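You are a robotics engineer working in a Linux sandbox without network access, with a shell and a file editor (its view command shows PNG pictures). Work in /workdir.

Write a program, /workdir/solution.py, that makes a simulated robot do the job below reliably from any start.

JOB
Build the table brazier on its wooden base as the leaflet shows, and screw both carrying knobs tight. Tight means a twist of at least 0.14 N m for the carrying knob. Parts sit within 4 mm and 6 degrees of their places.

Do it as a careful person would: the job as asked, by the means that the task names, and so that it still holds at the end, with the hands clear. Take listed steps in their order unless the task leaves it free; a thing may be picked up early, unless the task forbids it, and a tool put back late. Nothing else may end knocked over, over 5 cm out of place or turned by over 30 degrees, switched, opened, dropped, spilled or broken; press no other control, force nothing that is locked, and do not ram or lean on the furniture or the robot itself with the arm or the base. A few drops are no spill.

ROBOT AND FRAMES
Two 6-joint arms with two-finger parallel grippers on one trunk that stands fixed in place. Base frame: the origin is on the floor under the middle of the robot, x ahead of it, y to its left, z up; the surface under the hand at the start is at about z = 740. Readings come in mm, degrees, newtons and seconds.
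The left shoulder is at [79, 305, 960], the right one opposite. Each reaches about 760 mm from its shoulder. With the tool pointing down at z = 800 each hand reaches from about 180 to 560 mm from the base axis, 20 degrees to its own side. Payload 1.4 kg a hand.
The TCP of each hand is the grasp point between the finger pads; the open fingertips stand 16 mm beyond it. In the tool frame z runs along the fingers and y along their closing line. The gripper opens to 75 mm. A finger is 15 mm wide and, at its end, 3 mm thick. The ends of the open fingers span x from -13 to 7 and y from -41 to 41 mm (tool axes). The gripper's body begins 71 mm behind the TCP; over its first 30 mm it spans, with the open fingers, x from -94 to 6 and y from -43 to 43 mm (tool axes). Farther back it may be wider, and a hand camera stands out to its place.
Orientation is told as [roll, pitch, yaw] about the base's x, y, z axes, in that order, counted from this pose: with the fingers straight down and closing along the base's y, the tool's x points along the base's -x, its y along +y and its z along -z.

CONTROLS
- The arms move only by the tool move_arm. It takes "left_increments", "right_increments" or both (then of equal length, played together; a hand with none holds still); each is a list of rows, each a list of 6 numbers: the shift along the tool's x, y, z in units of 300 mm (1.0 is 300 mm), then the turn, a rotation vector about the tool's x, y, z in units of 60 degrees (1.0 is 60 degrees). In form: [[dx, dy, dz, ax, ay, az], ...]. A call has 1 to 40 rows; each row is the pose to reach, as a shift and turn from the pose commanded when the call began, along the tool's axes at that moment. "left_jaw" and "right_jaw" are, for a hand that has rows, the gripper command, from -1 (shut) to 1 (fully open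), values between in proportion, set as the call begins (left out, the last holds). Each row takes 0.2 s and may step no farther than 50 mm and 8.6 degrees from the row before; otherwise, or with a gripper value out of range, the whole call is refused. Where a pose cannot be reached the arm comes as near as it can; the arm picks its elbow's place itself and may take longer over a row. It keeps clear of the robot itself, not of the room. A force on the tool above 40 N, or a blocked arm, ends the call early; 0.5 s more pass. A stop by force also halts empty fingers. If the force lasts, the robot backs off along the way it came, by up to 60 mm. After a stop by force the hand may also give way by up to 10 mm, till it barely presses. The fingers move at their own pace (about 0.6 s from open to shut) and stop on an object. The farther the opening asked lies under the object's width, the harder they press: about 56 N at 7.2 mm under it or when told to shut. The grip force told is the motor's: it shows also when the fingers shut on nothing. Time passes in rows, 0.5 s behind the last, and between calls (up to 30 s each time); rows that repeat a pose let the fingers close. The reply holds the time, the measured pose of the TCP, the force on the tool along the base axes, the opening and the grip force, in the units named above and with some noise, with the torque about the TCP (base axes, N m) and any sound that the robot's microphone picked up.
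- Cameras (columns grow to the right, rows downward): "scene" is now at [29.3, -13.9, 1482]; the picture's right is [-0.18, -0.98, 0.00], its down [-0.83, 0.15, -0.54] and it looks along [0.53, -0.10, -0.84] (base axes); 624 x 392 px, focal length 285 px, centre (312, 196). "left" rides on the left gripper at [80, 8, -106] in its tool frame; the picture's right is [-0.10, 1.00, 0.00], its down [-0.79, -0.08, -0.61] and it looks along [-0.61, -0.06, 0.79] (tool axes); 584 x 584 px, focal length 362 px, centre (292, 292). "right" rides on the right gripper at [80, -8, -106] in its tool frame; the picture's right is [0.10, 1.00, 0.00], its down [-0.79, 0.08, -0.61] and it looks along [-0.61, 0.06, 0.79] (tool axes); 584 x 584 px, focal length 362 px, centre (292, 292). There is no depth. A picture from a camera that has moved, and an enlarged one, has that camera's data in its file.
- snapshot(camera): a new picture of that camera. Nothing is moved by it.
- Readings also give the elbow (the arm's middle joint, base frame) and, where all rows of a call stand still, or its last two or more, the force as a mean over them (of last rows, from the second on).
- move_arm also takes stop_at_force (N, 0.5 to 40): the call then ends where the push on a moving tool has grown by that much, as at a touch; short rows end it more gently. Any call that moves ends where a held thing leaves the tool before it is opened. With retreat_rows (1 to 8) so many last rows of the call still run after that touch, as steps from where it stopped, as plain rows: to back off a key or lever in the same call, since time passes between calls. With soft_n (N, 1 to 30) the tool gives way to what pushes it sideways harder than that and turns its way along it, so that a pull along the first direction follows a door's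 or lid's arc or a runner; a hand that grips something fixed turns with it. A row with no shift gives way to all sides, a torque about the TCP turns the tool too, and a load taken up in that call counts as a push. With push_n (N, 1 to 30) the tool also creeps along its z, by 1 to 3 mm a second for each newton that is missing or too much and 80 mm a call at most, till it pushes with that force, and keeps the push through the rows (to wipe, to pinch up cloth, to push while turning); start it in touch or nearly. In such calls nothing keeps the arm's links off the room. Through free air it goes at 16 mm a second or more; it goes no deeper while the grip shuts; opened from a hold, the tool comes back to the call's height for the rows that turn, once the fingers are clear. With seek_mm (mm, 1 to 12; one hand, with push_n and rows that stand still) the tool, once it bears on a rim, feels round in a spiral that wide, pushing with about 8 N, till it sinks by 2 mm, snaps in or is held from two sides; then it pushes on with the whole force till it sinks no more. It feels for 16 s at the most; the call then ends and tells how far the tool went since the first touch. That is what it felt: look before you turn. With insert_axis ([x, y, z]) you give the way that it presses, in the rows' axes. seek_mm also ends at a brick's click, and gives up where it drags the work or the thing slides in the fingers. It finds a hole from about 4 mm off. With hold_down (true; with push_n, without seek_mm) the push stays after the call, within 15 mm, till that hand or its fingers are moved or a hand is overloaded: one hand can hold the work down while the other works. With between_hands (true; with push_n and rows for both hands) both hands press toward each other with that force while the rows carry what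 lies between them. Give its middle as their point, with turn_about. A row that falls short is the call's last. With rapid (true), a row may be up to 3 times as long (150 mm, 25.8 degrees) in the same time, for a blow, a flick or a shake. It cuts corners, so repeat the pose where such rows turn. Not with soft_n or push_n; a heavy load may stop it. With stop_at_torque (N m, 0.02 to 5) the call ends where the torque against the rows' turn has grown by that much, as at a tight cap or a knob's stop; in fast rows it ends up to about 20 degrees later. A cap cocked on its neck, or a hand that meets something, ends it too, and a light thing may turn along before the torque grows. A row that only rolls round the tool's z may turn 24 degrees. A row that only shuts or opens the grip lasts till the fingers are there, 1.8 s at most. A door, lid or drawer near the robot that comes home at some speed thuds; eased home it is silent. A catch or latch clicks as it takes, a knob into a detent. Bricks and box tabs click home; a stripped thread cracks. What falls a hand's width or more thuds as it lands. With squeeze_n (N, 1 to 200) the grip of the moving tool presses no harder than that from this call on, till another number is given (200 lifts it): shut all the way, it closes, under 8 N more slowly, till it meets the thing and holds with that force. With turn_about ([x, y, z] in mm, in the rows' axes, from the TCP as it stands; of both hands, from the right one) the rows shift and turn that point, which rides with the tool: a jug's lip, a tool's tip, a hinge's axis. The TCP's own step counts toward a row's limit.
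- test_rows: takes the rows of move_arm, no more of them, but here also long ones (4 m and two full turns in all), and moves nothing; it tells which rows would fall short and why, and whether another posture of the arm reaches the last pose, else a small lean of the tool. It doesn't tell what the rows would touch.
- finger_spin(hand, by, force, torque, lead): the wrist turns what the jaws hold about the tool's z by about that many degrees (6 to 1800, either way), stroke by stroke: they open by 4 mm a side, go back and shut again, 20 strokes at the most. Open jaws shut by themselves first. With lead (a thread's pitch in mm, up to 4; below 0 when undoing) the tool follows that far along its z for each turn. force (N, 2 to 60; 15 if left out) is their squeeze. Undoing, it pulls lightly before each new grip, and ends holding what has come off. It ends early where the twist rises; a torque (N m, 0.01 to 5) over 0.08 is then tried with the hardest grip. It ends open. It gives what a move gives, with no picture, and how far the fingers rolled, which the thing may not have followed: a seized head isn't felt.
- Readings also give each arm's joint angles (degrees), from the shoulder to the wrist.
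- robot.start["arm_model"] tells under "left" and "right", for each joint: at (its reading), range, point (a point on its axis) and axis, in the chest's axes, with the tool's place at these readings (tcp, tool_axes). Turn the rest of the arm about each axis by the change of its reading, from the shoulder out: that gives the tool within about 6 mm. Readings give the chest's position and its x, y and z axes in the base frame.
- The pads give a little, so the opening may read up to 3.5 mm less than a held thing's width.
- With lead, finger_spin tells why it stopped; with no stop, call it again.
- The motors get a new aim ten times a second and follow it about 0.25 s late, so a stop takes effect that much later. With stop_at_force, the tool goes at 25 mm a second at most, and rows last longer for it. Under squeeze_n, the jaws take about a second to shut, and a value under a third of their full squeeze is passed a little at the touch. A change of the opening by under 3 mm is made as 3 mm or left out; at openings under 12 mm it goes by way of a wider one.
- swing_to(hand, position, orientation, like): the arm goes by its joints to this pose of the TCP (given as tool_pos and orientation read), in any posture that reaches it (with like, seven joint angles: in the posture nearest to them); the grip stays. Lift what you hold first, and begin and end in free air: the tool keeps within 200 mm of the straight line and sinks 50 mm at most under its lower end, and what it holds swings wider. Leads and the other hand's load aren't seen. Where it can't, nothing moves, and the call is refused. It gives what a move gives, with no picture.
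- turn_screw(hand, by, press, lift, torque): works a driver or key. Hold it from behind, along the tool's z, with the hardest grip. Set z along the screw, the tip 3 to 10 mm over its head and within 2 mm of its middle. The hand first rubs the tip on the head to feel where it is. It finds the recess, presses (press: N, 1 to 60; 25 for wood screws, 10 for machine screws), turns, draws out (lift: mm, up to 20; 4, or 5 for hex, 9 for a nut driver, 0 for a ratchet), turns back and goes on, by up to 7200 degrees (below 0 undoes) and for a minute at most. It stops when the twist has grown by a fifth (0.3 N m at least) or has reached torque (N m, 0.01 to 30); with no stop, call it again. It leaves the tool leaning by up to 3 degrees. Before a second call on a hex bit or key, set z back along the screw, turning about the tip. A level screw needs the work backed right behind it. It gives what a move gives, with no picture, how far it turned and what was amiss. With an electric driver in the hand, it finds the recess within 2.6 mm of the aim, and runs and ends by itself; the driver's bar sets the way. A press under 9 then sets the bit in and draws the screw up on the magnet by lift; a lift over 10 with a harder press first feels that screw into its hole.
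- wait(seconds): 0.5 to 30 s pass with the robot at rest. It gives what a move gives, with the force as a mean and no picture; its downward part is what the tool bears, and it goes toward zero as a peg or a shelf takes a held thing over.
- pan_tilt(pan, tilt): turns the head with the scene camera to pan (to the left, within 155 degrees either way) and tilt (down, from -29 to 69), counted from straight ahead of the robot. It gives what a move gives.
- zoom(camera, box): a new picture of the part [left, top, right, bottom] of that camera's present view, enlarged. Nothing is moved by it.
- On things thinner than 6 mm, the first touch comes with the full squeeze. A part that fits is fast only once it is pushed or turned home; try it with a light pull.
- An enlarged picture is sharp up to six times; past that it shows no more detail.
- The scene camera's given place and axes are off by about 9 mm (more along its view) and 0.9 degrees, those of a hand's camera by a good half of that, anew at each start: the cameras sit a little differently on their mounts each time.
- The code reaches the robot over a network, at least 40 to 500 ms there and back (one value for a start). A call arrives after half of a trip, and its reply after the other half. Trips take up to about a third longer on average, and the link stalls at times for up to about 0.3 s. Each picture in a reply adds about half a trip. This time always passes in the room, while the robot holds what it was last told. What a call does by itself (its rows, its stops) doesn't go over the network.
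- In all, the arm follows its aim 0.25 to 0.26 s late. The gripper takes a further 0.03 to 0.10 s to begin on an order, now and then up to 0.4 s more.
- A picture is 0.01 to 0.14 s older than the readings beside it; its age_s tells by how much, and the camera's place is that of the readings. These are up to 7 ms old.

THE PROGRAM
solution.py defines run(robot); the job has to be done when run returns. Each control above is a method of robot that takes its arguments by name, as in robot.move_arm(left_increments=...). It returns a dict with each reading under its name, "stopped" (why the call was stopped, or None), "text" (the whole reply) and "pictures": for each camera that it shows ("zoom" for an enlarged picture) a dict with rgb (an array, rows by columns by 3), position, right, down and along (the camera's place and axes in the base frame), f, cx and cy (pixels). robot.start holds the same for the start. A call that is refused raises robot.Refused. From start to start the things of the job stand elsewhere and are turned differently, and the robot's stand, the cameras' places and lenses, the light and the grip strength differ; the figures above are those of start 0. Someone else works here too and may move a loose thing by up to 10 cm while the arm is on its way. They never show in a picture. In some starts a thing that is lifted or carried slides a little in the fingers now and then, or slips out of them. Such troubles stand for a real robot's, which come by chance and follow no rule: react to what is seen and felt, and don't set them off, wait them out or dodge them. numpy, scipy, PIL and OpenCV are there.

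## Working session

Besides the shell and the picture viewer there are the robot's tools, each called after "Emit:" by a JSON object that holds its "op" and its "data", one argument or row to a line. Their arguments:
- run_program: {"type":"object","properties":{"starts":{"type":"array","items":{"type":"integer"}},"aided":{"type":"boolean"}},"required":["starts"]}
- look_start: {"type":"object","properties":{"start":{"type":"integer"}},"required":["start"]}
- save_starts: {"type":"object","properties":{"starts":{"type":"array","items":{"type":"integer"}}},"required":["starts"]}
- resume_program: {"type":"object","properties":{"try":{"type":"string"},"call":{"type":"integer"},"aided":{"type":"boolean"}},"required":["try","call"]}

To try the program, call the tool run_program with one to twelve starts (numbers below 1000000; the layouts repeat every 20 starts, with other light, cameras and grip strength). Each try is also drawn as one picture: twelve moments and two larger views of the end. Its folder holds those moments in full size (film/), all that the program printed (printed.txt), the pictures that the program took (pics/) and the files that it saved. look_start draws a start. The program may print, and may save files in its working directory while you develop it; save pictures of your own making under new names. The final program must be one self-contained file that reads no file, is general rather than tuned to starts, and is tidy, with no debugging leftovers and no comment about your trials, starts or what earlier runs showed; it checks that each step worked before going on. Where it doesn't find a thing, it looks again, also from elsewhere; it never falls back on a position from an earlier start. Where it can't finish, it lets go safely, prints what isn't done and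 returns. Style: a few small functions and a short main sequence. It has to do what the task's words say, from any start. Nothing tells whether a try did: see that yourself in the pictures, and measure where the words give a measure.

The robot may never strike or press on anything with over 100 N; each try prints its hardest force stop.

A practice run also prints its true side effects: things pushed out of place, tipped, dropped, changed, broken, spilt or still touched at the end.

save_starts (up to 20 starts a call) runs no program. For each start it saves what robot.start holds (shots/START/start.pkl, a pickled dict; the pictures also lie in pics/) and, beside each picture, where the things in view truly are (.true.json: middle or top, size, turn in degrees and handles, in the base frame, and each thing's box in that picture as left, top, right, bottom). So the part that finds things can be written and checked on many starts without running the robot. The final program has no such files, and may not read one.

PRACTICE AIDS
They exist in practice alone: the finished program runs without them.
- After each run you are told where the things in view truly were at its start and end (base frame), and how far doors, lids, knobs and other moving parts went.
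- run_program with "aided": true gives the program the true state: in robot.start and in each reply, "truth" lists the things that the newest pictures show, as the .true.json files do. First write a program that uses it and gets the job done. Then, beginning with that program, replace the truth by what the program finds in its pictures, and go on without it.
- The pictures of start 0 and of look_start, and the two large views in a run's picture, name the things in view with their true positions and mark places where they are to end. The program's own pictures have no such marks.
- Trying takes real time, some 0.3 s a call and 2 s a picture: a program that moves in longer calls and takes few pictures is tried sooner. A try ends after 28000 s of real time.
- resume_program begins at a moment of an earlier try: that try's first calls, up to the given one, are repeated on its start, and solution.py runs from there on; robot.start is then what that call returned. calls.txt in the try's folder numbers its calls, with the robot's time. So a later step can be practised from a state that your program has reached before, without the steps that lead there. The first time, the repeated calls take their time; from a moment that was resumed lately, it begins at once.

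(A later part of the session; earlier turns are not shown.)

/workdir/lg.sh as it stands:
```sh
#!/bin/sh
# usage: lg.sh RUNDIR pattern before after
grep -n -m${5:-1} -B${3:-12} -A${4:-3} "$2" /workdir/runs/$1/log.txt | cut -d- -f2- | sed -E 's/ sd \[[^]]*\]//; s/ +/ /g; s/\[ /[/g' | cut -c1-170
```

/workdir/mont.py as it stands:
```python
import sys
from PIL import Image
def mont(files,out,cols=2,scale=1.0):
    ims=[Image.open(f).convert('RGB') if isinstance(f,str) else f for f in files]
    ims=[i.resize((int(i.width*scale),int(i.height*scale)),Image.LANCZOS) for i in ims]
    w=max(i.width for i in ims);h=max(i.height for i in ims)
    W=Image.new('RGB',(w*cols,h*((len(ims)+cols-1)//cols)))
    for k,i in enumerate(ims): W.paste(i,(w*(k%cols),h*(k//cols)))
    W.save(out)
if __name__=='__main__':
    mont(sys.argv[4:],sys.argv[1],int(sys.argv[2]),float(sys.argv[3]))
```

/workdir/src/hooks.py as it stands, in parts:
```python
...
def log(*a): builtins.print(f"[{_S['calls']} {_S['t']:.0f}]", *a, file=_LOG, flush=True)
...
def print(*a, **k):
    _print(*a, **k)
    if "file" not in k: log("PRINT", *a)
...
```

```bash
cd /workdir; for s in 43 45 48 50; do echo == $s; grep -E "\-> is_tight|-> tighten|-> slide|-> crooked" runs/019_start$s/log.txt | cut -c1-170;  grep stroke runs/019_start$s/log.txt | awk '{printf "%s/%s/%s/%s ", $4,$5,$6,$7}' | cut -c1-700; echo; done
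```

```text
== 43
[142 269]   -> slide [384.  31. 740. -90.]
[618 1057]   -> crooked_bars 1 [[1.2, 3.3, -0.8, -0.5, 1.4, -0.3], [0.1, -0.1, -0.1, -0.6, -0.1, -0.7], [-0.0, -0.2, -0.0, -0.2, -0.2, -0.0]]
[651 1111]   -> crooked_bars 0 [[1.1, -0.8, -0.8, -0.5, 1.4, -0.4], [0.1, -0.9, 0.2, -0.5, -0.0, -0.8], [-0.0, -0.3, -0.0, -0.2, -0.2, -0.1]]
[725 1221]   -> is_tight False lag 1.09 T 0.06 idle [0.69, 0.12] 30.4
[760 1272]   -> is_tight False lag 0.59 T 0.09 idle [0.59, 0.12] 30.3
[795 1326]   -> is_tight False lag 0.89 T 0.03 idle [0.59, 0.11] 30.1
[818 1361]   -> is_tight True lag 2.89 T 0.44 idle [0.59, 0.12] 30.4
[822 1366]   -> tighten True [-0.  -0.2  0.3  0.1 -0.   0. ]
[895 1486]   -> is_tight False lag 0.55 T 0.1 idle [0.45, 0.1] 30.4
[930 1541]   -> is_tight False lag 1.09 T 0.05 idle [0.49, 0.1] 30.4
[965 1597]   -> is_tight False lag 0.9 T 0.05 idle [0.5, 0.1] 30.4
[1000 1651]   -> is_tight False lag 0.9 T 0.04 idle [0.5, 0.1] 30.6
[1035 1703]   -> is_tight True lag 3.3 T 0.51 idle [0.5, 0.1] 30.1
[1039 1708]   -> tighten True [ 0.   0.1  0.5 -0.1  0.1 -0. ]
[1043 1718]   -> crooked_bars 0 [[1.6, -0.7, -0.8, -0.8, 1.4, -0.2], [-0.0, -0.9, -0.3, -0.4, -0.0, -0.8], [-0.1, -0.3, -0.2, -0.2, -0.3, -0.1]]
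0.59/0.13/31.0/14.3 0.39/0.1/30.9/14.2 0.59/0.06/30.8/15.3 0.79/0.13/31.0/15.4 0.69/0.11/30.9/14.5 0.69/0.08/30.8/15.4 0.79/0.12/31.0/14.5 0.39/0.13/31.0/14.6 0.59/0.13/30.8/15.4 0.69/0.13/30.9/14.6 0.39/0.1/31.0/15.0 0.69/0.15/30.9/14.2 0.39/0.07/30.9/14.7 0.79/0.05/31.0/14.7 0.78/0.12/31.0/14.9 0.79/0.16/30.8/14.9 0.48/0.14/30.9/14.6 0.49/0.1/31.0/15.2 0.59/0.11/30.8/14.7 0.88/0.08/30.9/14.5 0.69/0.12/31.0/14.8 0.59/0.13/30.9/14.8 0.39/0.13/30.8/15.2 0.39/0.04/31.0/14.7 0.69/0.14/30.9/14.3 1.09/0.1/30.8/15.8 0.58/0.1/31.0/14.5 0.39/0.13/31.0/14.6 0.29/0.08/30.8/15.6 0.99/0.13/30.9/14.9 0.69/0.11/31.0/14.6 0.59/0.12/30.9/15.3 0.49/0.11/31.0/10.0 0.49/0.13/31.0/15.0 0.89/0.11/30.9/14.3 0.49/

== 45
[140 296]   -> slide [388.  30. 740. -90.]
[357 670]   -> slide [524. 324. 740. -55.]
[668 1227]   -> crooked_bars 0 [[0.5, 0.5, 1.8, -0.4, 0.2, 1.5], [-0.2, -0.2, -0.4, -0.3, -0.5, -0.1], [-0.2, -0.3, -0.2, -0.2, -0.2, -0.2]]
[749 1358]   -> is_tight False lag 0.56 T 0.1 idle [0.46, 0.1] 30.4
[784 1418]   -> is_tight False lag 0.75 T 0.04 idle [0.46, 0.1] 30.4
[819 1476]   -> is_tight False lag 1.05 T 0.04 idle [0.45, 0.1] 30.4
[842 1514]   -> is_tight True lag 2.46 T 0.37 idle [0.46, 0.1] 30.4
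[846 1519]   -> tighten True [ 0.   0.  -0.  -0.1 -0.  -0. ]
[925 1658]   -> is_tight False lag 0.83 T 0.08 idle [0.53, 0.13] 30.7
[960 1718]   -> is_tight False lag 0.49 T 0.01 idle [0.48, 0.12] 30.4
[995 1776]   -> is_tight False lag 0.63 T 0.1 idle [0.53, 0.12] 30.4
[1030 1835]   -> is_tight False lag 0.63 T 0.03 idle [0.53, 0.12] 30.7
[1051 1870]   -> is_tight False lag 2.43 T 0.37 idle [0.53, 0.12] 30.4
[1062 1886]   -> is_tight False lag 2.53 T 0.39 idle [0.53, 0.12] 30.4
[1069 1896]   -> is_tight True lag 2.73 T 0.33 idle [0.53, 0.12] 30.4
[1073 1902]   -> tighten True [-0.2  0.   0.5 -0.  -0.1  0. ]
[1077 1913]   -> crooked_bars 0 [[0.4, 0.9, 1.9, -0.2, 0.2, 1.9], [-0.2, -0.2, -0.5, -0.5, -0.6, -0.0], [-0.2, -0.3, -0.2, -0.3, -0.3, -0.2]]
[1091 1941]   -> slide [620. 385. 740. -66.]
0.46/0.07/31.2/7.8 0.57/0.09/31.2/10.1 0.37/0.12/30.9/7.2 0.24/0.1/31.2/12.2 0.36/0.11/31.2/12.2 0.37/0.11/30.9/12.0 0.55/0.1/31.2/7.0 0.46/0.06/31.2/12.5 0.46/0.13/30.9/12.0 0.47/0.05/30.9/12.1 0.46/0.11/31.2/7.4 0.57/0.11/31.2/10.6 0.46/0.03/30.9/12.4 0.65/0.07/31.2/7.6 0.46/0.15/31.2/12.0 -0.06/0.08/30.9/12.3 0.36/0.09/31.2/10.1 0.27/0.11/30.9/12.1 0.56/0.15/31.2/12.5 0.46/0.12/30.9/11.9 0.75/0.11/31.2/7.0 0.36/0.08/31.2/11.4 0.26/0.1/31.2/12.2 0.66/0.08/31.2/7.5 0.46/0.1/31.2/12.3 0.37/0.11/30.9/12.1 0.26/0.07/30.9/12.0 0.06/0.12/31.2/7.5 0.37/0.04/31.2/11.7 0.66/0.08/30.9/12.2 0.07/0.13/31.2/8.1 0.57/0.1/31.2/11.0 0.46/0.13/30.9/9.7 0.66/0.11/30.9/6.8 0.17/0.11/31.2/6.9 0.37/0.13/31.2/1

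== 48
[139 275]   -> slide [385.  31. 740. -89.]
[652 1134]   -> crooked_bars 3 [[0.5, 3.3, -0.1, -0.5, 2.8, -5.5], [-0.6, -0.3, 0.1, 0.2, -0.0, -0.1], [-0.2, -0.3, -0.0, -0.2, -0.2, -0.0]]
[732 1259]   -> crooked_bars 0 [[0.7, 1.9, -0.3, -0.5, 1.2, 0.3], [-0.6, -0.2, 0.3, 0.6, -0.5, -0.1], [-0.2, -0.3, -0.0, -0.2, -0.4, -0.2]]
[815 1384]   -> is_tight False lag 0.62 T 0.04 idle [0.22, 0.12] 30.2
[850 1439]   -> is_tight False lag 0.52 T 0.06 idle [0.22, 0.11] 30.2
[885 1493]   -> is_tight False lag 0.62 T 0.03 idle [0.22, 0.12] 30.5
[910 1531]   -> is_tight False lag 1.32 T 0.25 idle [0.22, 0.12] 30.2
[927 1558]   -> is_tight True lag 3.22 T 0.63 idle [0.22, 0.12] 30.2
[931 1562]   -> tighten True [-0.1  0.1  0.3 -0.  -0.   0. ]
[1012 1694]   -> is_tight False lag 0.65 T 0.02 idle [0.65, 0.12] 30.5
[1047 1750]   -> is_tight False lag 1.05 T 0.05 idle [0.65, 0.11] 30.2
[1082 1804]   -> is_tight False lag 1.15 T 0.09 idle [0.65, 0.11] 30.5
[1117 1858]   -> is_tight False lag 0.85 T 0.15 idle [0.65, 0.11] 30.5
[1142 1896]   -> is_tight False lag 2.35 T 0.22 idle [0.65, 0.12] 30.2
[1153 1913]   -> is_tight True lag 2.76 T 0.37 idle [0.66, 0.12] 30.5
[1157 1917]   -> tighten True [-0.1 -0.1  0.5  0.1 -0.   0. ]
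[1161 1928]   -> crooked_bars 0 [[0.8, 2.3, 0.1, -0.5, 1.3, 0.6], [-0.6, -0.3, 0.3, 0.3, -0.5, -0.2], [-0.2, -0.4, -0.1, -0.3, -0.4, -0.2]]
-0.08/0.1/31.1/6.6 0.22/0.05/31.1/11.1 0.22/0.15/31.4/7.0 0.32/0.08/31.1/9.1 0.23/0.15/31.1/11.1 0.62/0.14/31.1/11.4 0.02/0.11/31.1/10.6 0.02/0.17/31.1/6.2 0.12/0.09/31.1/10.7 0.02/0.15/31.1/11.0 0.32/0.11/30.8/11.0 0.22/0.11/31.4/7.5 0.22/0.12/31.1/9.8 0.12/0.12/31.1/6.6 0.12/0.17/31.1/11.6 0.22/0.06/31.1/11.5 0.12/0.12/31.1/9.1 0.32/0.13/31.1/11.0 -0.08/0.1/31.4/7.0 0.12/0.09/31.1/9.5 0.42/0.06/31.1/10.8 0.22/0.1/31.4/7.5 0.02/0.11/31.1/9.8 0.32/0.04/31.1/11.2 0.32/0.13/31.4/6.5 0.32/0.11/31.1/10.0 0.12/0.15/30.8/6.6 0.02/0.1/31.1/5.9 0.32/0.1/31.1/11.0 0.02/0.13/31.1/6.0 0.32/0.14/31.1/6.1 0.02/0.08/31.1/7.0 0.32/0.14/31.1/9.1 0.32/0.13/30.8/7.0 0.22/0.14/31.1/6.2 0.22/0.17/31.1/10.9 0.12

== 50
[160 290]   -> slide [382.  30. 740. -89.]
[435 730]   -> slide [498. 374. 740. -91.]
[704 1183]   -> crooked_bars 1 [[1.0, 0.9, 3.3, 0.6, 0.3, 0.7], [-0.1, -0.2, 0.1, -0.2, 0.2, -0.9], [-0.1, -0.3, -0.1, -0.1, -0.2, -0.1]]
[736 1236]   -> crooked_bars 0 [[0.8, 1.0, 0.5, 0.7, 0.1, 0.8], [-0.2, -0.3, -0.1, -0.3, 0.1, -1.0], [-0.1, -0.4, -0.2, -0.2, -0.3, -0.2]]
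[812 1349]   -> is_tight False lag 0.42 T 0.06 idle [0.02, 0.12] 30.4
[847 1402]   -> is_tight False lag 0.76 T 0.07 idle [0.06, 0.11] 30.4
[866 1429]   -> is_tight False lag 0.36 T 0.02 idle [0.06, 0.11] 30.6
[885 1458]   -> is_tight False lag 0.37 T 0.11 idle [0.07, 0.11] 30.2
[920 1512]   -> is_tight False lag 0.97 T 0.04 idle [0.07, 0.11] 30.2
[931 1526]   -> is_tight False lag 1.97 T 0.25 idle [0.07, 0.11] 30.2
[944 1545]   -> is_tight True lag 3.06 T 0.54 idle [0.16, 0.11] 30.4
[948 1549]   -> tighten True [-0.1  0.1  0.3  0.1 -0.   0. ]
[1057 1709]   -> is_tight False lag 0.54 T 0.05 idle [0.44, 0.09] 30.4
[1092 1762]   -> is_tight False lag 0.63 T 0.03 idle [0.43, 0.1] 30.4
[1127 1815]   -> is_tight False lag 1.03 T 0.07 idle [0.44, 0.1] 30.4
[1162 1868]   -> is_tight False lag 0.94 T 0.04 idle [0.44, 0.1] 30.4
[1195 1916]   -> is_tight False lag 1.74 T 0.23 idle [0.44, 0.1] 30.2
[1202 1924]   -> is_tight True lag 2.54 T 0.35 idle [0.44, 0.1] 30.2
[1206 1929]   -> tighten True [-0.  -0.2  0.3  0.2 -0.1 -0. ]
[1210 1939]   -> crooked_bars 0 [[1.1, 0.9, 0.6, 0.8, 0.1, 0.8], [-0.2, -0.3, -0.1, -0.4, 0.1, -1.1], [-0.1, -0.4, -0.2, -0.2, -0.3, -0.2]]
[1224 1962]   -> slide [566. 393. 740. -82.]
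0.37/0.13/31.3/7.7 0.06/0.1/31.1/10.0 -0.33/0.12/31.3/7.0 -0.03/0.14/31.1/10.7 -0.13/0.17/31.1/11.9 -0.13/0.12/31.1/12.3 0.36/0.06/31.0/11.2 0.07/0.12/31.3/7.3 0.06/-0.03/31.0/10.3 0.06/0.14/31.3/7.5 -0.03/0.12/31.1/11.0 -0.23/0.03/31.1/12.7 0.26/0.08/31.0/12.1 -0.03/0.13/31.3/7.7 0.27/0.1/31.1/11.0 -0.03/0.08/31.1/13.2 0.37/0.09/31.1/9.9 -0.13/0.14/31.1/12.7 0.26/0.13/31.1/11.7 0.16/0.12/31.0/11.7 0.07/0.1/31.3/8.1 -0.03/0.11/31.1/10.9 0.17/0.09/31.3/8.0 0.06/0.11/31.0/9.4 -0.13/0.08/31.3/8.7 -0.23/0.06/31.1/10.8 -0.03/0.09/31.1/12.2 0.16/0.07/31.0/12.2 -0.03/0.13/31.3/7.6 0.37/0.15/31.1/11.0 0.37/0.11/31.1/7.0 -0.13/0.13/31.1/12.0 0.27/0.13/31.1/10.1 -0.03/0.11/31.3/8.0 0.17/0.14/31.0/9.3 
```

```bash
cd /workdir; ./lg.sh 019_start42 "TROUBLE in .* the carrying" 6 22; grep -n "TEXT" runs/019_start*/log.txt | cut -c1-200 | head -20;  ./lg.sh 019_start42 "STOP" 0 32 | tail -26
```

```text
[129 279] settle 2 err [-1. 0.8 0.7 0.1 -0. 0.1] bias [-1.6 0.4 -2.4 0.2 -0.2 0.1] q [-35. 34. 87. 58. -2. -32.]
[129 279] -> pick 30.3 [0.3 0. -36.3 0. -0.1 0. ]
[129 279] set_down left [346. 270. 740. 15.]
[131 283] fit 48 n=2 share 0.66 w 93 d [0.5 0.2 -1.4 -0.2 -0.2 -0. ] 0.2s
[140 294] settle 9 err [-5.7 -1.2 -2.9 0. -1.2 0.1] bias [20. 10.2 20. -1.1 5. -0.7] q [-4. 28. 103. 47. -2. -16.]
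[145 301] fit 49 n=2 share 0.02 w 224 d [-1.3 1.2 -0. 0. 0. -0. ] 0.3s
122:[145 301] TROUBLE in set_down the carrying knob is not where it was expected
[145 301] PRINT Setback: the carrying knob is not where it was expected
[145 301] CHECKPOINT recover 145
[145 301] recover 
[152 317] survey 
[154 319] find base 
[155 319] fit 50 n=18 share 0.64 w 1981 d [-0. -0.1 0.5 -0.2 -0. -0. ] 0.5s
[155 319] -> find True [554. 38. 740. -83.]
[155 319] find plate rack 
[156 319] fit 51 n=61 share 0.62 w 2146 d [-0.4 0.1 0.1 0.1 -0. -0. ] 0.7s
[156 319] -> find True [495. 389. 740. -101.]
[156 319] find bar rack 
[157 319] fit 52 n=9 share 0.50 w 1495 d [0.1 0.2 -1. 0.1 0.1 0. ] 0.4s
[157 319] -> find True [590. -341. 740. -108.]
[157 319] find firebrick 
[158 319] fit 53 n=1 share 0.71 w 253 d [0.1 0.1 -0.6 -0. -0. -0. ] 0.3s
[158 319] -> find True [324. 472. 740. -0.]
[158 319] find firebrick 
[159 319] fit 54 n=1 share 0.73 w 249 d [-0. -0. -0.2 -0. -0. -0. ] 0.3s
[159 319] -> find True [319. 353. 740. -159.]
[159 319] find firebrick 
[160 319] fit 55 n=1 share 0.74 w 251 d [5.1 -7.2 -0.2 -0. -0. -0.2] 0.3s
[160 319] -> find True [333. -398. 740. 0.]
runs/019_start48/log.txt:284:[431 753] TEXT left hand out of reach, approached as far as the arm can: row 28 (row 28: joint 4 at its end (1 is at the shoulder); short by 5.0 mm and 3.0 degrees)
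runs/019_start51/log.txt:222:[333 609] TEXT left hand out of reach, approached as far as the arm can: row 7 (row 7: joint 6 at its end (1 is at the shoulder); short by 8.0 mm and 1.0 degrees)
runs/019_start51/log.txt:231:[338 616] TEXT left hand out of reach, approached as far as the arm can: row 5 (row 5: joint 6 at its end (1 is at the shoulder); short by 10.0 mm and 1.0 degrees)
runs/019_start51/log.txt:234:[340 619] TEXT left hand out of reach, approached as far as the arm can: row 3 (row 3: joint 6 at its end (1 is at the shoulder); short by 14.0 mm and 1.0 degrees)
runs/019_start51/log.txt:243:[345 626] TEXT left hand out of reach, approached as far as the arm can: row 4 (row 4: joint 6 at its end (1 is at the shoulder); short by 11.0 mm and 1.0 degrees)
runs/019_start51/log.txt:246:[347 628] TEXT left hand out of reach, approached as far as the arm can: row 3 (row 3: joint 6 at its end (1 is at the shoulder); short by 13.0 mm and 1.0 degrees)
runs/019_start51/log.txt:255:[352 635] TEXT left hand out of reach, approached as far as the arm can: row 5 (row 5: joint 6 at its end (1 is at the shoulder); short by 9.0 mm and 1.0 degrees)
runs/019_start51/log.txt:258:[354 638] TEXT left hand out of reach, approached as far as the arm can: row 3 (row 3: joint 6 at its end (1 is at the shoulder); short by 7.0 mm and 1.0 degrees)
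runs/019_start51/log.txt:267:[359 645] TEXT left hand out of reach, approached as far as the arm can: row 5 (row 5: joint 6 at its end (1 is at the shoulder); short by 10.0 mm and 1.0 degrees)
runs/019_start51/log.txt:270:[361 648] TEXT left hand out of reach, approached as far as the arm can: row 3 (row 3: joint 6 at its end (1 is at the shoulder); short by 13.0 mm and 1.0 degrees)
[252 500] find base 
[253 500] fit 74 n=19 share 0.63 w 2325 d [-0.1 -1. 0.7 -0. -0. 0.1] 0.7s
[253 500] -> find True [387. 29. 740. -90.]
[253 500] find plate rack 
[254 500] fit 75 n=61 share 0.61 w 2118 d [-0. 1.6 0.1 0.1 -0. 0.5] 0.8s
[254 500] -> find True [497. 389. 740. -100.]
[254 500] find bar rack 
[255 500] fit 76 n=9 share 0.50 w 1495 d [0. 0.1 -0.9 0.1 0.1 0. ] 0.5s
[255 500] -> find True [590. -341. 740. -108.]
[255 500] find firebrick 
[256 500] fit 77 n=1 share 0.74 w 249 d [-3.4 8.7 -0.3 -0. -0. -1.8] 0.3s
[256 500] -> find True [322. 346. 740. -161.]
[256 500] find firebrick 
[257 500] fit 78 n=1 share 0.70 w 249 d [-0. -0. 0.3 0. 0. -0. ] 0.3s
[257 500] -> find True [388. -268. 740. -118.]
[257 500] find firebrick 
[258 500] fit 79 n=1 share 0.74 w 251 d [0. -0. -0.2 -0. -0. 0. ] 0.3s
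[258 500] -> find True [334. -398. 740. 0.]
[258 500] find carrying knob 
[259 500] fit 80 n=2 share 0.45 w 245 d [0.1 0. -0.1 -0. -0. 0.2] 0.3s
[259 500] -> find True [410. 282. 740. -0.]
[259 500] find carrying knob 
[260 500] fit 81 n=2 share 0.65 w 234 d [0. 0. 0.1 -0. 0. 0. ] 0.3s
[260 500] -> find True [291. -274. 740. 0.]
[260 500] CHECKPOINT firebrick 260
[260 500] mount firebrick
```

```bash
cd /workdir; ./lg.sh 019_start42 "TROUBLE in set_down" 0 42 | tail -22; d=runs/019_start42; python mont.py tmp/m.png 3 0.8 $d/f048.jpg $d/f049.jpg $d/f057.jpg $d/f080.jpg $d/f072.jpg $d/f073.jpg
```

```text
[160 319] fit 55 n=1 share 0.74 w 251 d [5.1 -7.2 -0.2 -0. -0. -0.2] 0.3s
[160 319] -> find True [333. -398. 740. 0.]
[160 319] find firebrick 
[161 319] fit 56 n=1 share 0.71 w 249 d [-0. -0. 0.4 0. 0. 0. ] 0.3s
[161 319] -> find True [387. -268. 740. -118.]
[161 319] find carrying knob 
[162 319] fit 57 n=2 share 0.02 w 238 d [0.5 -0.2 0. -0. 0. -0.1] 0.3s
[163 319] fit 58 n=2 share 0.65 w 234 d [1.1 -1. 0.1 0. 0. 0. ] 0.3s
[163 319] -> find True [290. -274. 740. 0.]
[163 319] find carrying knob 
[164 319] fit 59 n=2 share 0.46 w 245 d [-1.7 -0.4 -0.1 -0. 0. -0.7] 0.3s
[164 319] -> find True [410. 282. 740. -1.]
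[164 319] CHECKPOINT bring_base 164
[164 319] slide base [385. 30. 740. -90.] 
[167 340] fit 60 n=18 share 0.64 w 1198 d [-0.3 0.9 0.1 -0.6 0.1 0. ] 0.5s
[168 343] settle 1 err [0.6 1.3 -0.4 0.1 -0.1 0. ] bias [0. 0. 0. 0. 0. 0.] q [-20. 55. 47. 68. -6. -24.]
[171 347] settle 3 err [-0.7 -0.2 0.3 0. -0.1 0. ] bias [-0.5 -0.3 1.7 -0. 0.2 -0.1] q [-20. 57. 49. 64. -6. -24.]
[175 359] fit 61 n=18 share 0.58 w 1026 d [-2.2 1.6 0.4 -0.5 -0.2 0.2] 0.5s
[176 362] settle 1 err [-0.3 1.4 -2.5 -0.3 -0.1 0.3] bias [0. 0. 0. 0. 0. 0.] q [26. 61. 37. 63. 6. 16.]
[178 365] settle 2 err [0.9 0.9 1. 0.1 0. -0.3] bias [1.7 -1.3 3.6 0.3 0.3 -0.2] q [26. 62. 39. 59. 6. 16.]
[186 380] fit 62 n=18 share 0.63 w 1119 d [0.6 4.5 0.4 -0.6 -0.1 -0.3] 0.6s
[189 385] fit 63 n=18 share 0.54 w 949 d [1.5 -1.7 -1.8 -0.4 0.1 0.2] 0.5s
```

View /workdir/tmp/m.png

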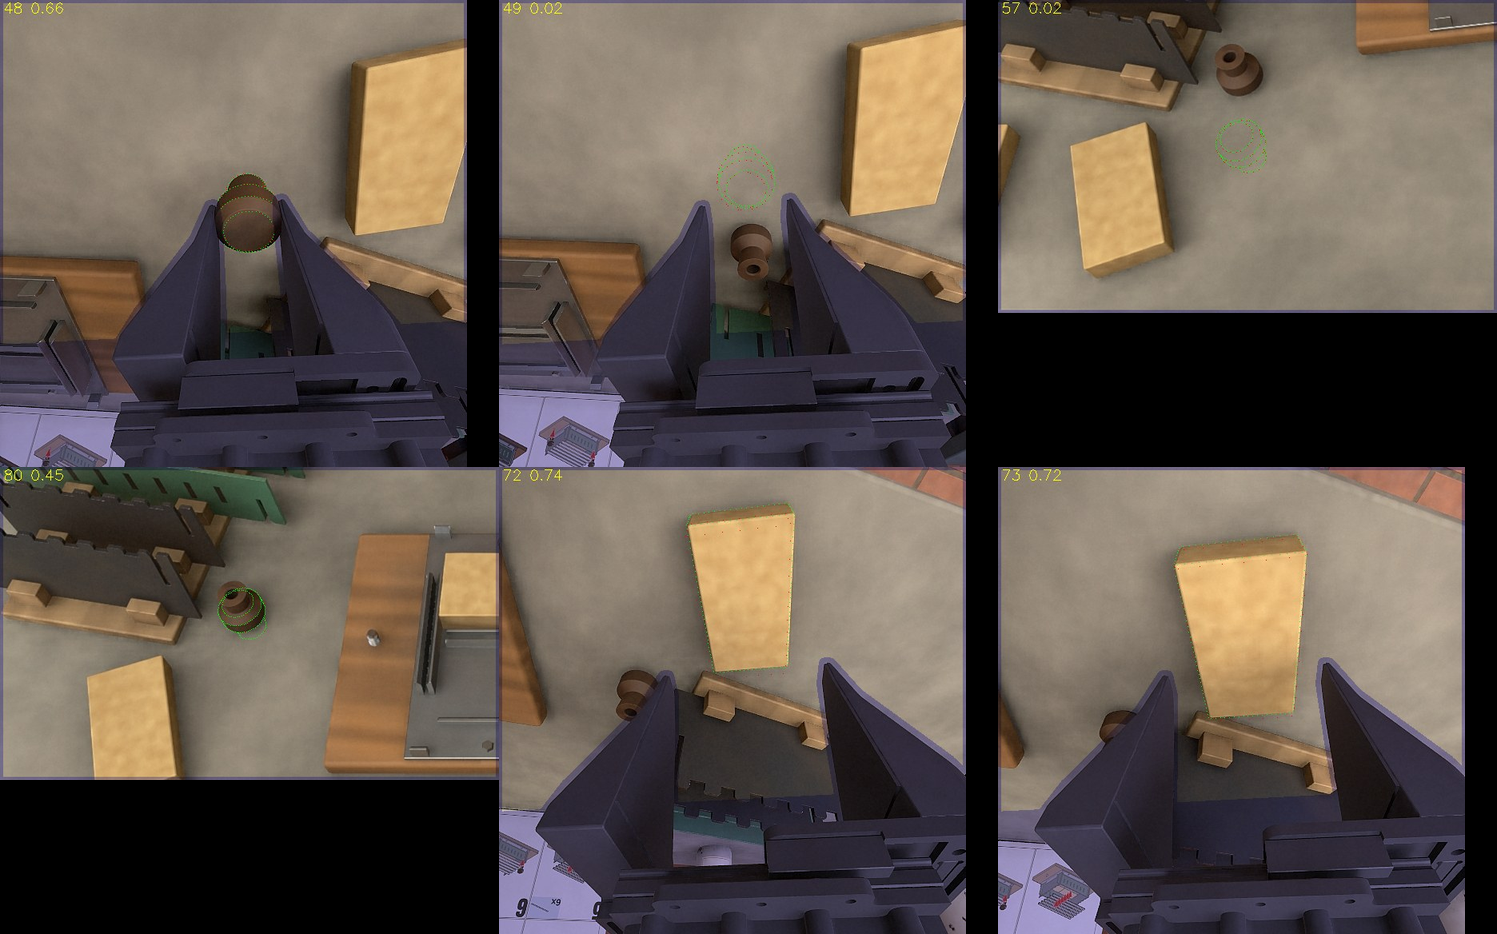

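```bash
cd /workdir; python - <<'EOF'
import re,glob,numpy as np
from collections import Counter
cnt=Counter()
for d in sorted(glob.glob('runs/019_start*')):
    ctx='';
    for l in open(d+'/log.txt'):
        m=re.match(r'\[(\d+) (\d+)\] (pick|set_down|insert|slide|tighten) (.*)',l)
        if m: ctx=m.group(3)+' '+re.sub(r' +',' ',m.group(4))[:32]
        m=re.match(r'\[(\d+) (\d+)\]\s+settle (\d+) err \[(.*?)\] bias \[(.*?)\] q \[(.*?)\]',l)
        if m:
            n=int(m.group(3)); e,b,q=[np.array(m.group(k).split(),float) for k in (4,5,6)]
            cnt[n]+=1
            if n>=8 or abs(b[:3]).max()>11: print(d[-2:],m.group(1),n,ctx,'| e',e[:3],'b',b[:3],'q',q.astype(int))
print(sorted(cnt.items()))
EOF
```

```text
42 140 9 set_down  left [346. 270. 740. 15.] | e [-5.7 -1.2 -2.9] b [20.  10.2 20. ] q [ -4  28 103  47  -2 -16]
42 213 9 insert  left [-51. 35. 24. 0.] | e [-1.1  1.9 -3.1] b [-0.7  3.5 -7.8] q [-37  46  62  70  -2  56]
42 242 9 pick  left firebrick -8 [ 0. 0. 0. 18 | e [-2.7 -2.1 -1.8] b [15.1 14.  16.7] q [ 11  22 120  29  -3  -7]
42 278 9 pick  left firebrick -8 [ 0. 0. 0. 18 | e [-2.9 -1.7 -1.5] b [10.  -0.1 16.9] q [ 10  22 120  29  -3  -6]
42 293 8 insert  left [-51. -35. 24. 0.] | e [-0.5 -0.8 -1.1] b [ -6.6   2.7 -13.1] q [-40  31  87  55   6  52]
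42 301 2 insert  left [-51. -35. 24. 0.] | e [-0.1  0.5  0.5] b [ -7.4   1.4 -14. ] q [-40  31  87  55   6  52]
42 304 2 insert  left [-51. -35. 24. 0.] | e [ 0.1 -0.  -0.5] b [ -6.8   0.6 -13.6] q [-40  30  88  55   5  52]
42 308 1 insert  left [-51. -35. 24. 0.] | e [ 0.6 -0.6  1.4] b [ -6.8   0.6 -13.6] q [-40  30  88  55   5  52]
42 311 2 insert  left [-51. -35. 24. 0.] | e [ 0.5 -0.8  0.5] b [ -7.6   1.  -14.3] q [-40  29  89  52   7  52]
42 316 1 insert  left [-51. -35. 24. 0.] | e [ 0.8 -1.   0.4] b [ -7.6   1.  -14.3] q [-40  29  89  53   7  52]
42 331 4 insert  left [-51. -35. 24. 0.] | e [ 0.3  0.2 -0.5] b [ -9.1   0.9 -13.3] q [-39  29  90  52   8  52]
42 336 1 insert  left [-51. -35. 24. 0.] | e [ 0.1 -1.7  1.4] b [ -9.1   0.9 -13.3] q [-39  28  90  52   8  52]
42 376 4 insert  right [ 51. 35. 24. 180.] | e [-0.4 -0.4 -1.1] b [ -3.4  -3.8 -12.8] q [ 42  58  42  79   0 -50]
42 381 1 insert  right [ 51. 35. 24. 180.] | e [-1.8 -1.5 -0.8] b [ -3.4  -3.8 -12.8] q [ 42  57  42  80   0 -50]
42 391 9 insert  right [ 51. 35. 24. 180.] | e [-0.5 -0.1  0.1] b [ -4.2  -2.9 -13. ] q [ 42  59  40  80   0 -50]
42 448 3 pick  left end plate -16 [ 0. 0. 0. 1 | e [ 1.8  1.4 -0.3] b [ -1.   -6.  -12.2] q [ 13  31  78  67 -19 -64]
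42 459 9 insert  left [106. 0. 24. 90.] | e [-0.7  0.5  5.5] b [ -7.3  -7.6 -20. ] q [-50  52  38  77 -14 -46]
42 469 9 insert  left [106. 0. 24. 90.] | e [-0.5 -0.7  2. ] b [ -5.   -7.3 -20. ] q [-49  52  40  75 -13 -46]
42 496 3 pick  left end plate 0 [0. 0. 0. 0.] | e [-2.1 -1.2  1.4] b [ -1.3   6.4 -14. ] q [  6  35  73  70  -3 108]
42 502 4 insert  left [-106. 0. 24. 90.] | e [0.  0.3 0.6] b [  0.8  -4.5 -15.2] q [-25  33  73  73  -2 -22]
42 506 3 insert  left [-106. 0. 24. 90.] | e [ 0.2  0.7 -0.5] b [  1.6  -3.9 -12.2] q [-25  33  73  72  -2 -22]
42 531 4 pick  left side plate -16 [ 0. 0. 0.  | e [ 1.7  1.5 -1.1] b [ -0.7  -9.5 -15.3] q [  9  47  56  69 -17 -68]
42 543 9 insert  left [ 0. 74. 33. 0.] | e [-2.3  1.4 -1.4] b [-12.9   0.8 -20. ] q [-35  49  33  86  11  57]
42 550 6 insert  left [ 0. 74. 33. 0.] | e [0.  0.3 0.2] b [-11.4   0.6 -20. ] q [-35  49  35  84  11  56]
42 557 1 insert  left [ 0. 74. 33. 0.] | e [-0.8 -0.9 -3.7] b [-11.4   0.6 -20. ] q [-35  49  42  77  11  56]
42 564 6 insert  left [ 0. 74. 33. 0.] | e [-0.5  0.5  0.2] b [ -8.    1.5 -16.1] q [-34  49  43  77  11  57]
42 594 9 pick  left side plate 0 [ 0. 0. 0. -0 | e [-0.4 -1.2  2.9] b [-6.   4.1 -3.2] q [  3  62  37  80  -3 105]
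42 598 3 pick  left side plate 0 [ 0. 0. 0. -0 | e [-1.7 -2.2  1.4] b [ -2.9   6.8 -19.4] q [  3  61  33  85  -3 105]
42 606 6 insert  left [ 0. -74. 33. 0.] | e [ 0.6 -0.3 -0.4] b [  0.   -2.7 -17.8] q [-52  30  68  80  -3  41]
42 616 9 insert  left [ 0. -74. 33. 0.] | e [ 0.9 -0.6  0.9] b [ -1.2  -2.3 -14.4] q [-52  29  70  78  -3  40]
42 623 1 insert  left [ 0. -74. 33. 0.] | e [ 0.9 -0.3  2.5] b [ -1.2  -2.3 -14.4] q [-52  31  75  71  -3  41]
42 633 9 insert  left [ 0. -74. 33. 0.] | e [ 0.6 -0.2 -0.7] b [  1.9  -1.9 -14.1] q [-52  31  76  70  -3  41]
42 636 1 insert  left [ 0. -74. 33. 0.] | e [ 0.1 -0.2  3.4] b [  1.9  -1.9 -14.1] q [-52  31  75  72  -3  41]
42 640 3 insert  left [ 0. -74. 33. 0.] | e [-0.1  0.5 -0. ] b [  0.1  -2.  -14.5] q [-52  31  75  71  -2  41]
42 732 8 pick  right grill bar -8 [ 0. 0. 0. - | e [ 0.  -0.9 -0. ] b [ 1.9 -0.6 -1.4] q [ -6  62  44  70   8 101]
42 769 9 pick  right grill bar 0 [ 0. 0. 0. -0 | e [-0.3 -1.5  2.2] b [ 2.9 -0.9 -0.2] q [-9 67 36 66  1 97]
42 773 3 pick  right grill bar 0 [ 0. 0. 0. -0 | e [-0.2  0.4 -1.7] b [  2.1   7.4 -11.4] q [-9 65 34 71  1 97]
42 784 9 insert  right [ 0. -12. 106. 180.] | e [-0.5 -0.8 -1.7] b [-0.2 -1.9 -9.2] q [ 50  58  29  92  -1 -43]
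42 811 9 pick  right grill bar 0 [ 0. 0. 0. -0 | e [  0.7  12.  -15.9] b [ -1.4 -20.   20. ] q [-9 68 38 54  3 97]
42 845 9 pick  right grill bar 0 [0. 0. 0. 0.] | e [ -0.3   6.6 -16.4] b [  4.2 -20.   20. ] q [-9 72 28 59  3 96]
43 231 4 insert  right [ 51. 35. 24. 180.] | e [ 0.1 -0.3 -0.4] b [ -1.3  -3.  -11.7] q [ 42  54  49  76  -2 -48]
43 301 5 insert  left [106. 0. 24. 90.] | e [0.5 0.4 0.7] b [ -9.7  -3.1 -13.4] q [-50  55  35  80 -12 -46]
43 322 3 pick  left end plate 0 [ 0. 0. 0. 180 | e [-0.   1.5 -0.2] b [ -0.4  -0.3 -13.6] q [ 14  52  43  85  -1 -52]
43 351 4 pick  left side plate -16 [ 0. 0. 0.  | e [ 1.3  2.1 -0.2] b [ -7.   -3.5 -13.5] q [  7  56  41  77 -15 -59]
43 361 8 insert  left [ 0. 74. 33. 0.] | e [ 0.1 -0.   1.7] b [-4.5  3.1 -6.6] q [-35  49  35  86  12  57]
43 380 9 insert  left [ 0. 74. 33. 0.] | e [-0.5  0.5  0.7] b [  2.2  -0.7 -18.3] q [-35  48  46  77  12  58]
43 383 1 insert  left [ 0. 74. 33. 0.] | e [-0.9  1.2 -5.3] b [  2.2  -0.7 -18.3] q [-35  48  45  77  12  58]
43 393 9 insert  left [ 0. 74. 33. 0.] | e [0. 0. 2.] b [-5.6 -2.6 -8.7] q [-35  49  44  78  12  57]
43 416 3 pick  left side plate 8 [0. 0. 0. 0.] | e [-2.4 -1.6  1.5] b [  5.    2.9 -14.7] q [ -2  65  26  89  -9 111]
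43 547 8 insert  right [ 0. -12. 106. 180.] | e [-0.9 -0.   0.6] b [-0.5  0.  -4.8] q [ 50  52  39  87  -2 -40]
44 291 5 insert  right [ 51. 35. 24. 180.] | e [ 0.1 -0.1 -0.3] b [ -1.1  -2.9 -11.6] q [ 41  58  41  81   0 -43]
44 372 4 insert  left [106. 0. 24. 90.] | e [ 0.3 -0.3 -0.1] b [-10.   -3.6 -14.8] q [-49  53  37  77 -13 -44]
44 375 2 insert  left [106. 0. 24. 90.] | e [-0.8  0.3 -1.1] b [ -8.   -4.1 -12.1] q [-50  53  38  76 -15 -45]
44 396 3 pick  left end plate 0 [0. 0. 0. 0.] | e [-1.5 -2.2  0.8] b [  1.2   1.  -13.3] q [  5  45  56  77  -3 101]
44 431 9 pick  left side plate -16 [ 0. 0. 0.  | e [-0.7 -3.  -2.9] b [-1.1 -0.3 -0.2] q [  9  60  38  76 -18 -75]
44 436 4 pick  left side plate -16 [ 0. 0. 0.  | e [-0.8  1.3 -4.2] b [ -5.2  -4.  -16.1] q [  9  60  31  83 -18 -74]
44 443 5 insert  left [ 0. 74. 33. 0.] | e [-0.3 -0.3 -0. ] b [ -6.2   4.2 -14.9] q [-34  51  30  88  11  59]
44 492 3 pick  left side plate 8 [0. 0. 0. 0.] | e [-0.6 -2.  -0.1] b [  4.4   4.6 -17.1] q [  0  63  29  85 -11 106]
44 498 4 insert  left [ 0. -74. 33. 0.] | e [-0.1  0.3 -1.2] b [  2.7  -0.8 -11.2] q [-54  37  59  89  -8  40]
44 560 9 insert  right [ 0. 58. 106. 180.] | e [ 0.7 -0.3 -0.2] b [-3.5 -2.4 -8.1] q [ 39  59  28  82 -13 -44]
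44 682 9 pick  right grill bar 0 [ 0. 0. 0. -0 | e [  0.5   8.3 -15.3] b [ -6.9 -20.   20. ] q [-9 67 38 55 -5 86]
44 715 9 pick  right grill bar 0 [0. 0. 0. 0.] | e [ -0.1   7.2 -16.6] b [  2.4 -20.   20. ] q [-9 70 32 59 -4 86]
44 751 9 pick  right grill bar 0 [0. 0. 0. 0.] | e [  0.5   7.9 -16.5] b [ -4.7 -20.   20. ] q [-9 72 29 60 -5 86]
44 783 9 pick  right grill bar 0 [ 0. 0. 0. -1 | e [  0.5  -8.2 -17.1] b [-5.2 20.  20. ] q [  0  72  29  60  -1 -85]
44 816 9 pick  right grill bar 0 [0. 0. 0. 0.] | e [  0.   14.8 -13.5] b [ -0.1 -20.   20. ] q [-9 71 33 52 -6 87]
45 160 5 insert  left [-51. 35. 24. 0.] | e [-0.8  0.5 -0.5] b [ -1.4   2.5 -12. ] q [-36  47  61  74   0  57]
45 169 2 insert  left [-51. 35. 24. 0.] | e [ 0.2  0.1 -1. ] b [ -1.4   3.2 -11.2] q [-36  47  61  74   0  57]
45 178 2 insert  left [-51. 35. 24. 0.] | e [-0.4  1.3 -1.2] b [ -0.7   5.1 -12.2] q [-36  47  62  73   0  57]
45 240 3 insert  right [ 51. 35. 24. 180.] | e [-0.3  0.3  0.8] b [  0.5  -1.5 -11.3] q [ 42  56  45  80  -2 -52]
45 305 3 pick  left end plate -16 [ 0. 0. 0. - | e [ 1.6 -2.   1.4] b [ -6.4   1.4 -12. ] q [ 7 58 33 88 15 74]
45 311 4 insert  left [106. 0. 24. 90.] | e [ 0.2  0.3 -0.2] b [ -6.7  -4.5 -15. ] q [-48  56  32  84 -10 -45]
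45 315 3 insert  left [106. 0. 24. 90.] | e [ 0.3 -0.2 -1.4] b [ -8.  -5. -15.] q [-49  56  34  82 -11 -45]
45 318 1 insert  left [106. 0. 24. 90.] | e [-0.9 -0.5 -4. ] b [ -8.  -5. -15.] q [-49  56  33  83 -11 -45]
45 348 9 slide  plate rack [520. 327. 740. -56. | e [-4.2 -0.5 -8.1] b [20.   0.6 20. ] q [ 13  58  51  63  -2 -10]
45 370 3 pick  left end plate 0 [0. 0. 0. 0.] | e [0.2 0.1 1.1] b [ -0.6  -0.9 -12.5] q [-1 56 37 93  3 56]
45 399 3 pick  left side plate -16 [0. 0. 0. 0 | e [ 2.  -2.1  1.4] b [ -6.3   0.9 -13.6] q [ 6 53 45 77 15 62]
45 410 9 insert  left [ 0. 74. 33. 0.] | e [-0.2  1.2 -1.1] b [ -6.1   4.  -10.9] q [-33  51  31  91  14  59]
45 440 3 pick  left side plate -24 [0. 0. 0. 0 | e [ 2.9 -0.7  1. ] b [ -8.2   3.8 -13.7] q [11 65 24 85 23 66]
45 489 9 insert  right [ 0. 58. 106. 180.] | e [-0.6 -0.5 -0.8] b [-2.7 -2.6 -5.4] q [ 40  56  32  81 -14 -52]
45 642 9 pick  right grill bar 0 [ 0. 0. 0. 18 | e [0.  1.2 2.8] b [-0.1  5.9 10.9] q [  4  67  38  60  -2 -99]
45 693 9 insert  left [-150. 0. 20. 170.] | e [ 0.4 -0.6 -0.6] b [ 2.  -2.1 -3.4] q [-12  27  96  60   1 -90]
46 272 4 pick  left end plate -24 [ 0. 0. 0. - | e [ 0.5 -1.4  0.2] b [-10.9   3.4 -13. ] q [ 7 60 27 85 22 68]
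46 281 6 insert  left [106. 0. 24. 90.] | e [-0.   0.4  0.1] b [-12.8  -5.5 -13.1] q [-51  47  49  71 -19 -48]
46 283 1 insert  left [106. 0. 24. 90.] | e [ 0.6  0.2 -0.8] b [-12.8  -5.5 -13.1] q [-51  46  51  69 -19 -48]
46 304 9 slide  plate rack [515. 361. 740. -53. | e [-4.2 -0.7 -7.6] b [20.  3. 20.] q [ 10  64  40  69  -4 -17]
46 331 2 pick  left end plate 0 [ 0. 0. 0. -0. | e [-2.  -1.   2.8] b [ -0.5  -0.1 -11.1] q [ 3 54 41 91  1 57]
46 369 4 pick  left side plate -16 [0. 0. 0. 0 | e [ 0.7 -1.8 -2.4] b [ -7.2   4.5 -13.9] q [10 52 49 75 13 62]
46 374 3 insert  left [ 0. 74. 33. 0.] | e [-1.1  0.1 -0.9] b [ -5.5   4.9 -12.2] q [-33  49  34  89  13  56]
46 377 2 insert  left [ 0. 74. 33. 0.] | e [0.2 0.7 0.1] b [ -5.9   6.  -13.2] q [-33  49  36  87  13  56]
46 405 3 pick  left side plate -24 [0. 0. 0. 0 | e [ 2.  -2.4  2.6] b [ -8.4   4.3 -12.6] q [15 61 31 80 21 66]
46 431 9 insert  left [ 0. -74. 33. 0.] | e [-2.   1.6  0. ] b [  6.4  -1.4 -10.2] q [-43  17  97  51  16  44]
46 447 8 insert  left [ 0. -74. 33. 0.] | e [-0.6  0.2 -0.3] b [-5.2 -4.6  1.3] q [-44  18  96  51  15  43]
46 462 9 insert  left [ 0. -74. 33. 0.] | e [-1.9  0.4 -0.5] b [  6.1  -8.8 -10.9] q [-43  18  96  52  16  45]
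46 474 9 insert  left [ 0. -74. 33. 0.] | e [-1.1  3.2 -1.5] b [ 14.1 -20.   -0.9] q [-44  17  96  53  16  44]
46 478 3 insert  left [ 0. -74. 33. 0.] | e [1.3 2.5 3. ] b [ 10.6 -20.   -9.4] q [-44  16  95  55  16  44]
46 488 9 insert  left [ 0. -74. 33. 0.] | e [ 0.9  0.1 -0.8] b [  1.3 -16.9  -2.8] q [-44  17  94  55  16  44]
46 493 2 insert  left [ 0. -74. 33. 0.] | e [1.3 0.1 4.5] b [  0.4 -17.   -7. ] q [-44  18  95  53  16  44]
46 503 9 insert  left [ 0. -74. 33. 0.] | e [-0.2  3.5 -0.1] b [  1.  -20.   -7.6] q [-44  17  96  52  16  44]
46 514 9 insert  left [ 0. -74. 33. 0.] | e [-0.1  3.4 -1.4] b [ -2.2 -20.   -5.3] q [-44  17  96  53  16  44]
46 524 9 insert  left [ 0. -74. 33. 0.] | e [-2.   0.1  0.1] b [ 14.6 -20.   -0.1] q [-43  17  96  52  16  45]
46 680 9 pick  right grill bar 0 [ 0. 0. 0. -0 | e [  0.4  11.8 -14.5] b [ -8. -20.  20.] q [-10  69  33  56  -1  91]
46 716 9 pick  right grill bar 0 [0. 0. 0. 0.] | e [  1.1  13.5 -12.9] b [ -4.5 -20.   20. ] q [-9 64 46 43 -1 91]
46 750 9 pick  right grill bar 0 [0. 0. 0. 0.] | e [  0.2  16.1 -11.8] b [-10.8 -20.   20. ] q [-9 68 38 48 -1 91]
46 784 9 pick  right grill bar 0 [0. 0. 0. 0.] | e [ 0.7 18.7 -9.8] b [ -4.8 -20.   20. ] q [-9 67 42 40 -1 91]
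46 818 9 pick  right grill bar 0 [0. 0. 0. 0.] | e [ 0.3 16.8  0.1] b [ -3.7 -20.   13.3] q [-9 68 44 32 -1 91]
47 172 9 insert  left [-51. 35. 24. 0.] | e [-0.6  0.9 -0.8] b [ -1.5   3.4 -11.4] q [-42  55  46  78  -1  51]
47 176 1 insert  left [-51. 35. 24. 0.] | e [-0.9  1.8 -3.1] b [ -1.5   3.4 -11.4] q [-42  55  45  79  -1  51]
47 336 9 slide  plate rack [516. 300. 740. -66. | e [-31.   -9.7  -2.6] b [20.  20.   4.3] q [-18  33  96  21 -17 -24]
47 345 9 slide  plate rack [516. 300. 740. -66. | e [-49.9  -9.3 -15.9] b [20. 20. 20.] q [-18  36  97  17 -17 -24]
47 391 9 slide  plate rack [506. 283. 740. -69. | e [-53.1   0.6  -9.6] b [20.  -6.6 20. ] q [ -2  30 102  15  -7  -8]
48 242 8 insert  right [ 51. 35. 24. 180.] | e [ 0.6 -0.6 -0.8] b [ 1.1 -3.5 -7. ] q [ 44  57  42  79   0 -51]
48 283 8 insert  right [ 51. -35. 24. 180.] | e [-0.7 -0.5 -0.2] b [-0.1 -4.3 -9.5] q [ 50  46  63  69   0 -45]
48 328 3 insert  left [106. 0. 24. 90.] | e [-0.4  0.1 -0.9] b [ -6.5  -4.6 -14.8] q [-48  51  41  77 -11 -46]
48 337 8 insert  left [106. 0. 24. 90.] | e [ 0.6  0.4 -0.5] b [ -8.1  -4.9 -10.7] q [-49  51  41  76 -12 -46]
48 388 3 pick  left side plate -16 [ 0. 0. 0.  | e [ 1.  -2.4  0.8] b [ -4.6   3.3 -13. ] q [ 8 49 52 75 16 79]
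48 393 3 insert  left [ 0. 74. 33. 0.] | e [ 0.2 -0.2 -0.4] b [ -6.4   4.4 -14.1] q [-32  47  39  85  14  58]
48 400 6 insert  left [ 0. 74. 33. 0.] | e [-0.2  0.3  1.1] b [ -6.2   4.6 -12.6] q [-32  47  40  83  14  58]
48 430 3 pick  left side plate 8 [ 0. 0. 0. 18 | e [-1.1  1.3  1.3] b [  2.8  -1.3 -14.5] q [ 16  64  27  89   8 -93]
48 755 9 insert  left [-150. 0. 20. 170.] | e [-0.7  0.5  1.2] b [ 1.2 -0.1  9.3] q [-12  25  98  58   0 -90]
48 763 7 insert  left [-150. 0. 20. 170.] | e [ 0.2 -0.5  0.4] b [ 1.4  0.9 12.2] q [-12  26  98  56   0 -90]
48 778 3 tighten  carrying knob | e [-0.3  1.4  0.6] b [ 0.9  0.6 12.4] q [-12  24  97  59   0 -90]
48 779 1 tighten  carrying knob | e [-0.3 -1.  -1.5] b [ 0.9  0.6 12.4] q [-12  27  99  54   0 -90]
48 780 1 tighten  carrying knob | e [ 0.4 -0.6 -0.5] b [ 0.9  0.6 12.4] q [-12  27 101  52   0 -94]
48 955 8 insert  right [150. 0. 20. 10.] | e [-0.1  0.1 -0.7] b [-1.3  0.2 -1.4] q [24 29 92 57 -1 99]
49 166 8 insert  left [-51. 35. 24. 0.] | e [-0.   0.4 -1.1] b [ 0.8  2.3 -7.8] q [-35  46  62  74   0  56]
49 299 4 pick  left end plate -16 [ 0. 0. 0. 1 | e [ 0.2  0.5 -1.4] b [ -5.7  -2.8 -14.9] q [ 14  50  47  79 -13 -60]
49 306 5 insert  left [106. 0. 24. 90.] | e [ 0.6 -0.7 -0.3] b [ -6.8  -5.8 -14.5] q [-48  53  37  82 -12 -46]
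49 315 8 insert  left [106. 0. 24. 90.] | e [-1.   0.4 -0.1] b [ -8.3  -3.1 -14.3] q [-48  54  36  82 -11 -46]
49 339 4 pick  left end plate 8 [ 0. 0. 0. -0. | e [-0.4 -2.4 -0.8] b [  7.5   2.  -19.9] q [  5  58  35  88  -8 110]
49 396 3 pick  left side plate -16 [ 0. 0. 0.  | e [0.  2.3 0.4] b [ -5.4  -2.8 -15.2] q [ 10  53  46  76 -13 -53]
49 403 5 insert  left [ 0. 74. 33. 0.] | e [-0.8 -0.3 -1.1] b [ -7.4   2.4 -14.4] q [-32  50  32  91  14  57]
49 405 1 insert  left [ 0. 74. 33. 0.] | e [ 0.1  0.1 -0.4] b [ -7.4   2.4 -14.4] q [-32  49  36  88  14  57]
49 434 4 pick  left side plate -24 [ 0. 0. 0.  | e [0.8 1.3 1.1] b [-11.1  -4.5 -15.8] q [  6  60  33  78 -20 -57]
49 486 9 insert  right [ 0. 58. 106. 180.] | e [2.  0.1 1.7] b [-1.1 -2.1 -3.3] q [ 42  55  34  78 -13 -48]
49 495 8 insert  right [ 0. 58. 106. 180.] | e [ 0.1  0.4 -0.3] b [-2.3 -2.5 -4.4] q [ 42  55  35  77 -13 -48]
49 647 9 pick  right grill bar 0 [0. 0. 0. 0.] | e [  1.4  13.8 -13.6] b [ -7.9 -20.   20. ] q [-4 66 42 45 -4 86]
49 680 9 pick  right grill bar 0 [ 0. 0. 0. -0 | e [  0.3  18.5 -11. ] b [ -6.4 -20.   20. ] q [-4 70 35 49 -4 85]
49 715 9 pick  right grill bar 0 [ 0. 0. 0. -0 | e [  1.8  19.1 -10.1] b [ -6.9 -20.   20. ] q [-4 70 35 42 -5 85]
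49 749 9 pick  right grill bar 0 [ 0. 0. 0. -0 | e [-0.1 18.   1.5] b [  0.9 -20.   15.5] q [-4 72 35 36 -5 86]
49 783 9 pick  right grill bar 0 [ 0. 0. 0. -0 | e [-0.1 19.1 -0.3] b [  1.7 -20.   16.1] q [-4 71 36 35 -5 86]
50 205 8 insert  left [-51. 35. 24. 0.] | e [-0.2 -0.   0.2] b [-1.1  1.7 -7.2] q [-36  46  64  70   0  50]
50 309 4 insert  right [ 51. 35. 24. 180.] | e [-0.5 -0.2 -0.1] b [ -2.   -4.1 -12.2] q [ 43  54  46  76  -1 -50]
50 364 3 pick  left end plate -16 [0. 0. 0. 0. | e [-0.4 -1.9 -0.8] b [ -3.5   0.5 -12.2] q [12 43 59 78 17 90]
50 373 6 insert  left [106. 0. 24. 90.] | e [ 0.3 -0.4  0.4] b [ -9.1  -6.2 -15.6] q [-48  52  39  78 -11 -52]
50 376 2 insert  left [106. 0. 24. 90.] | e [1.1 0.1 0.2] b [-10.2  -6.4 -16.3] q [-48  52  41  76 -11 -52]
50 398 4 pick  left end plate 0 [ 0. 0. 0. -0. | e [ 0.1 -1.   0. ] b [  0.6   2.9 -15. ] q [ 6 56 36 87  1 85]
50 409 9 insert  left [-106. 0. 24. 90.] | e [ 0.9 -0.7  1.6] b [-0.4 -2.  -9.8] q [-23  32  74  74   1 -27]
50 452 4 pick  left side plate -16 [ 0. 0. 0.  | e [-0.3  0.3 -1.2] b [ -4.8   4.3 -14.4] q [10 50 50 82 16 98]
50 459 5 insert  left [ 0. 74. 33. 0.] | e [ 0.4 -0.9 -0.3] b [ -9.2   4.2 -14.6] q [-33  47  38  84  14  52]
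50 461 1 insert  left [ 0. 74. 33. 0.] | e [ 0.5 -0.6  0.6] b [ -9.2   4.2 -14.6] q [-33  47  40  83  14  52]
50 489 3 pick  left side plate 8 [ 0. 0. 0. -0 | e [ 0.3 -2.1  2. ] b [  3.2   2.  -14.7] q [ 2 62 30 86 -8 89]
50 506 9 insert  left [ 0. -74. 33. 0.] | e [ 0.8 -0.7 -0.3] b [  2.6   2.8 -11.5] q [-53  37  60  90  -4  33]
51 330 4 pick  left end plate 16 [0. 0. 0. 0.] | e [-0.4 -0.3 -0.7] b [  6.    4.4 -12.5] q [-14  32  82  66 -14  76]
[(1, 246), (2, 388), (3, 148), (4, 80), (5, 37), (6, 25), (7, 9), (8, 13), (9, 55)]
```

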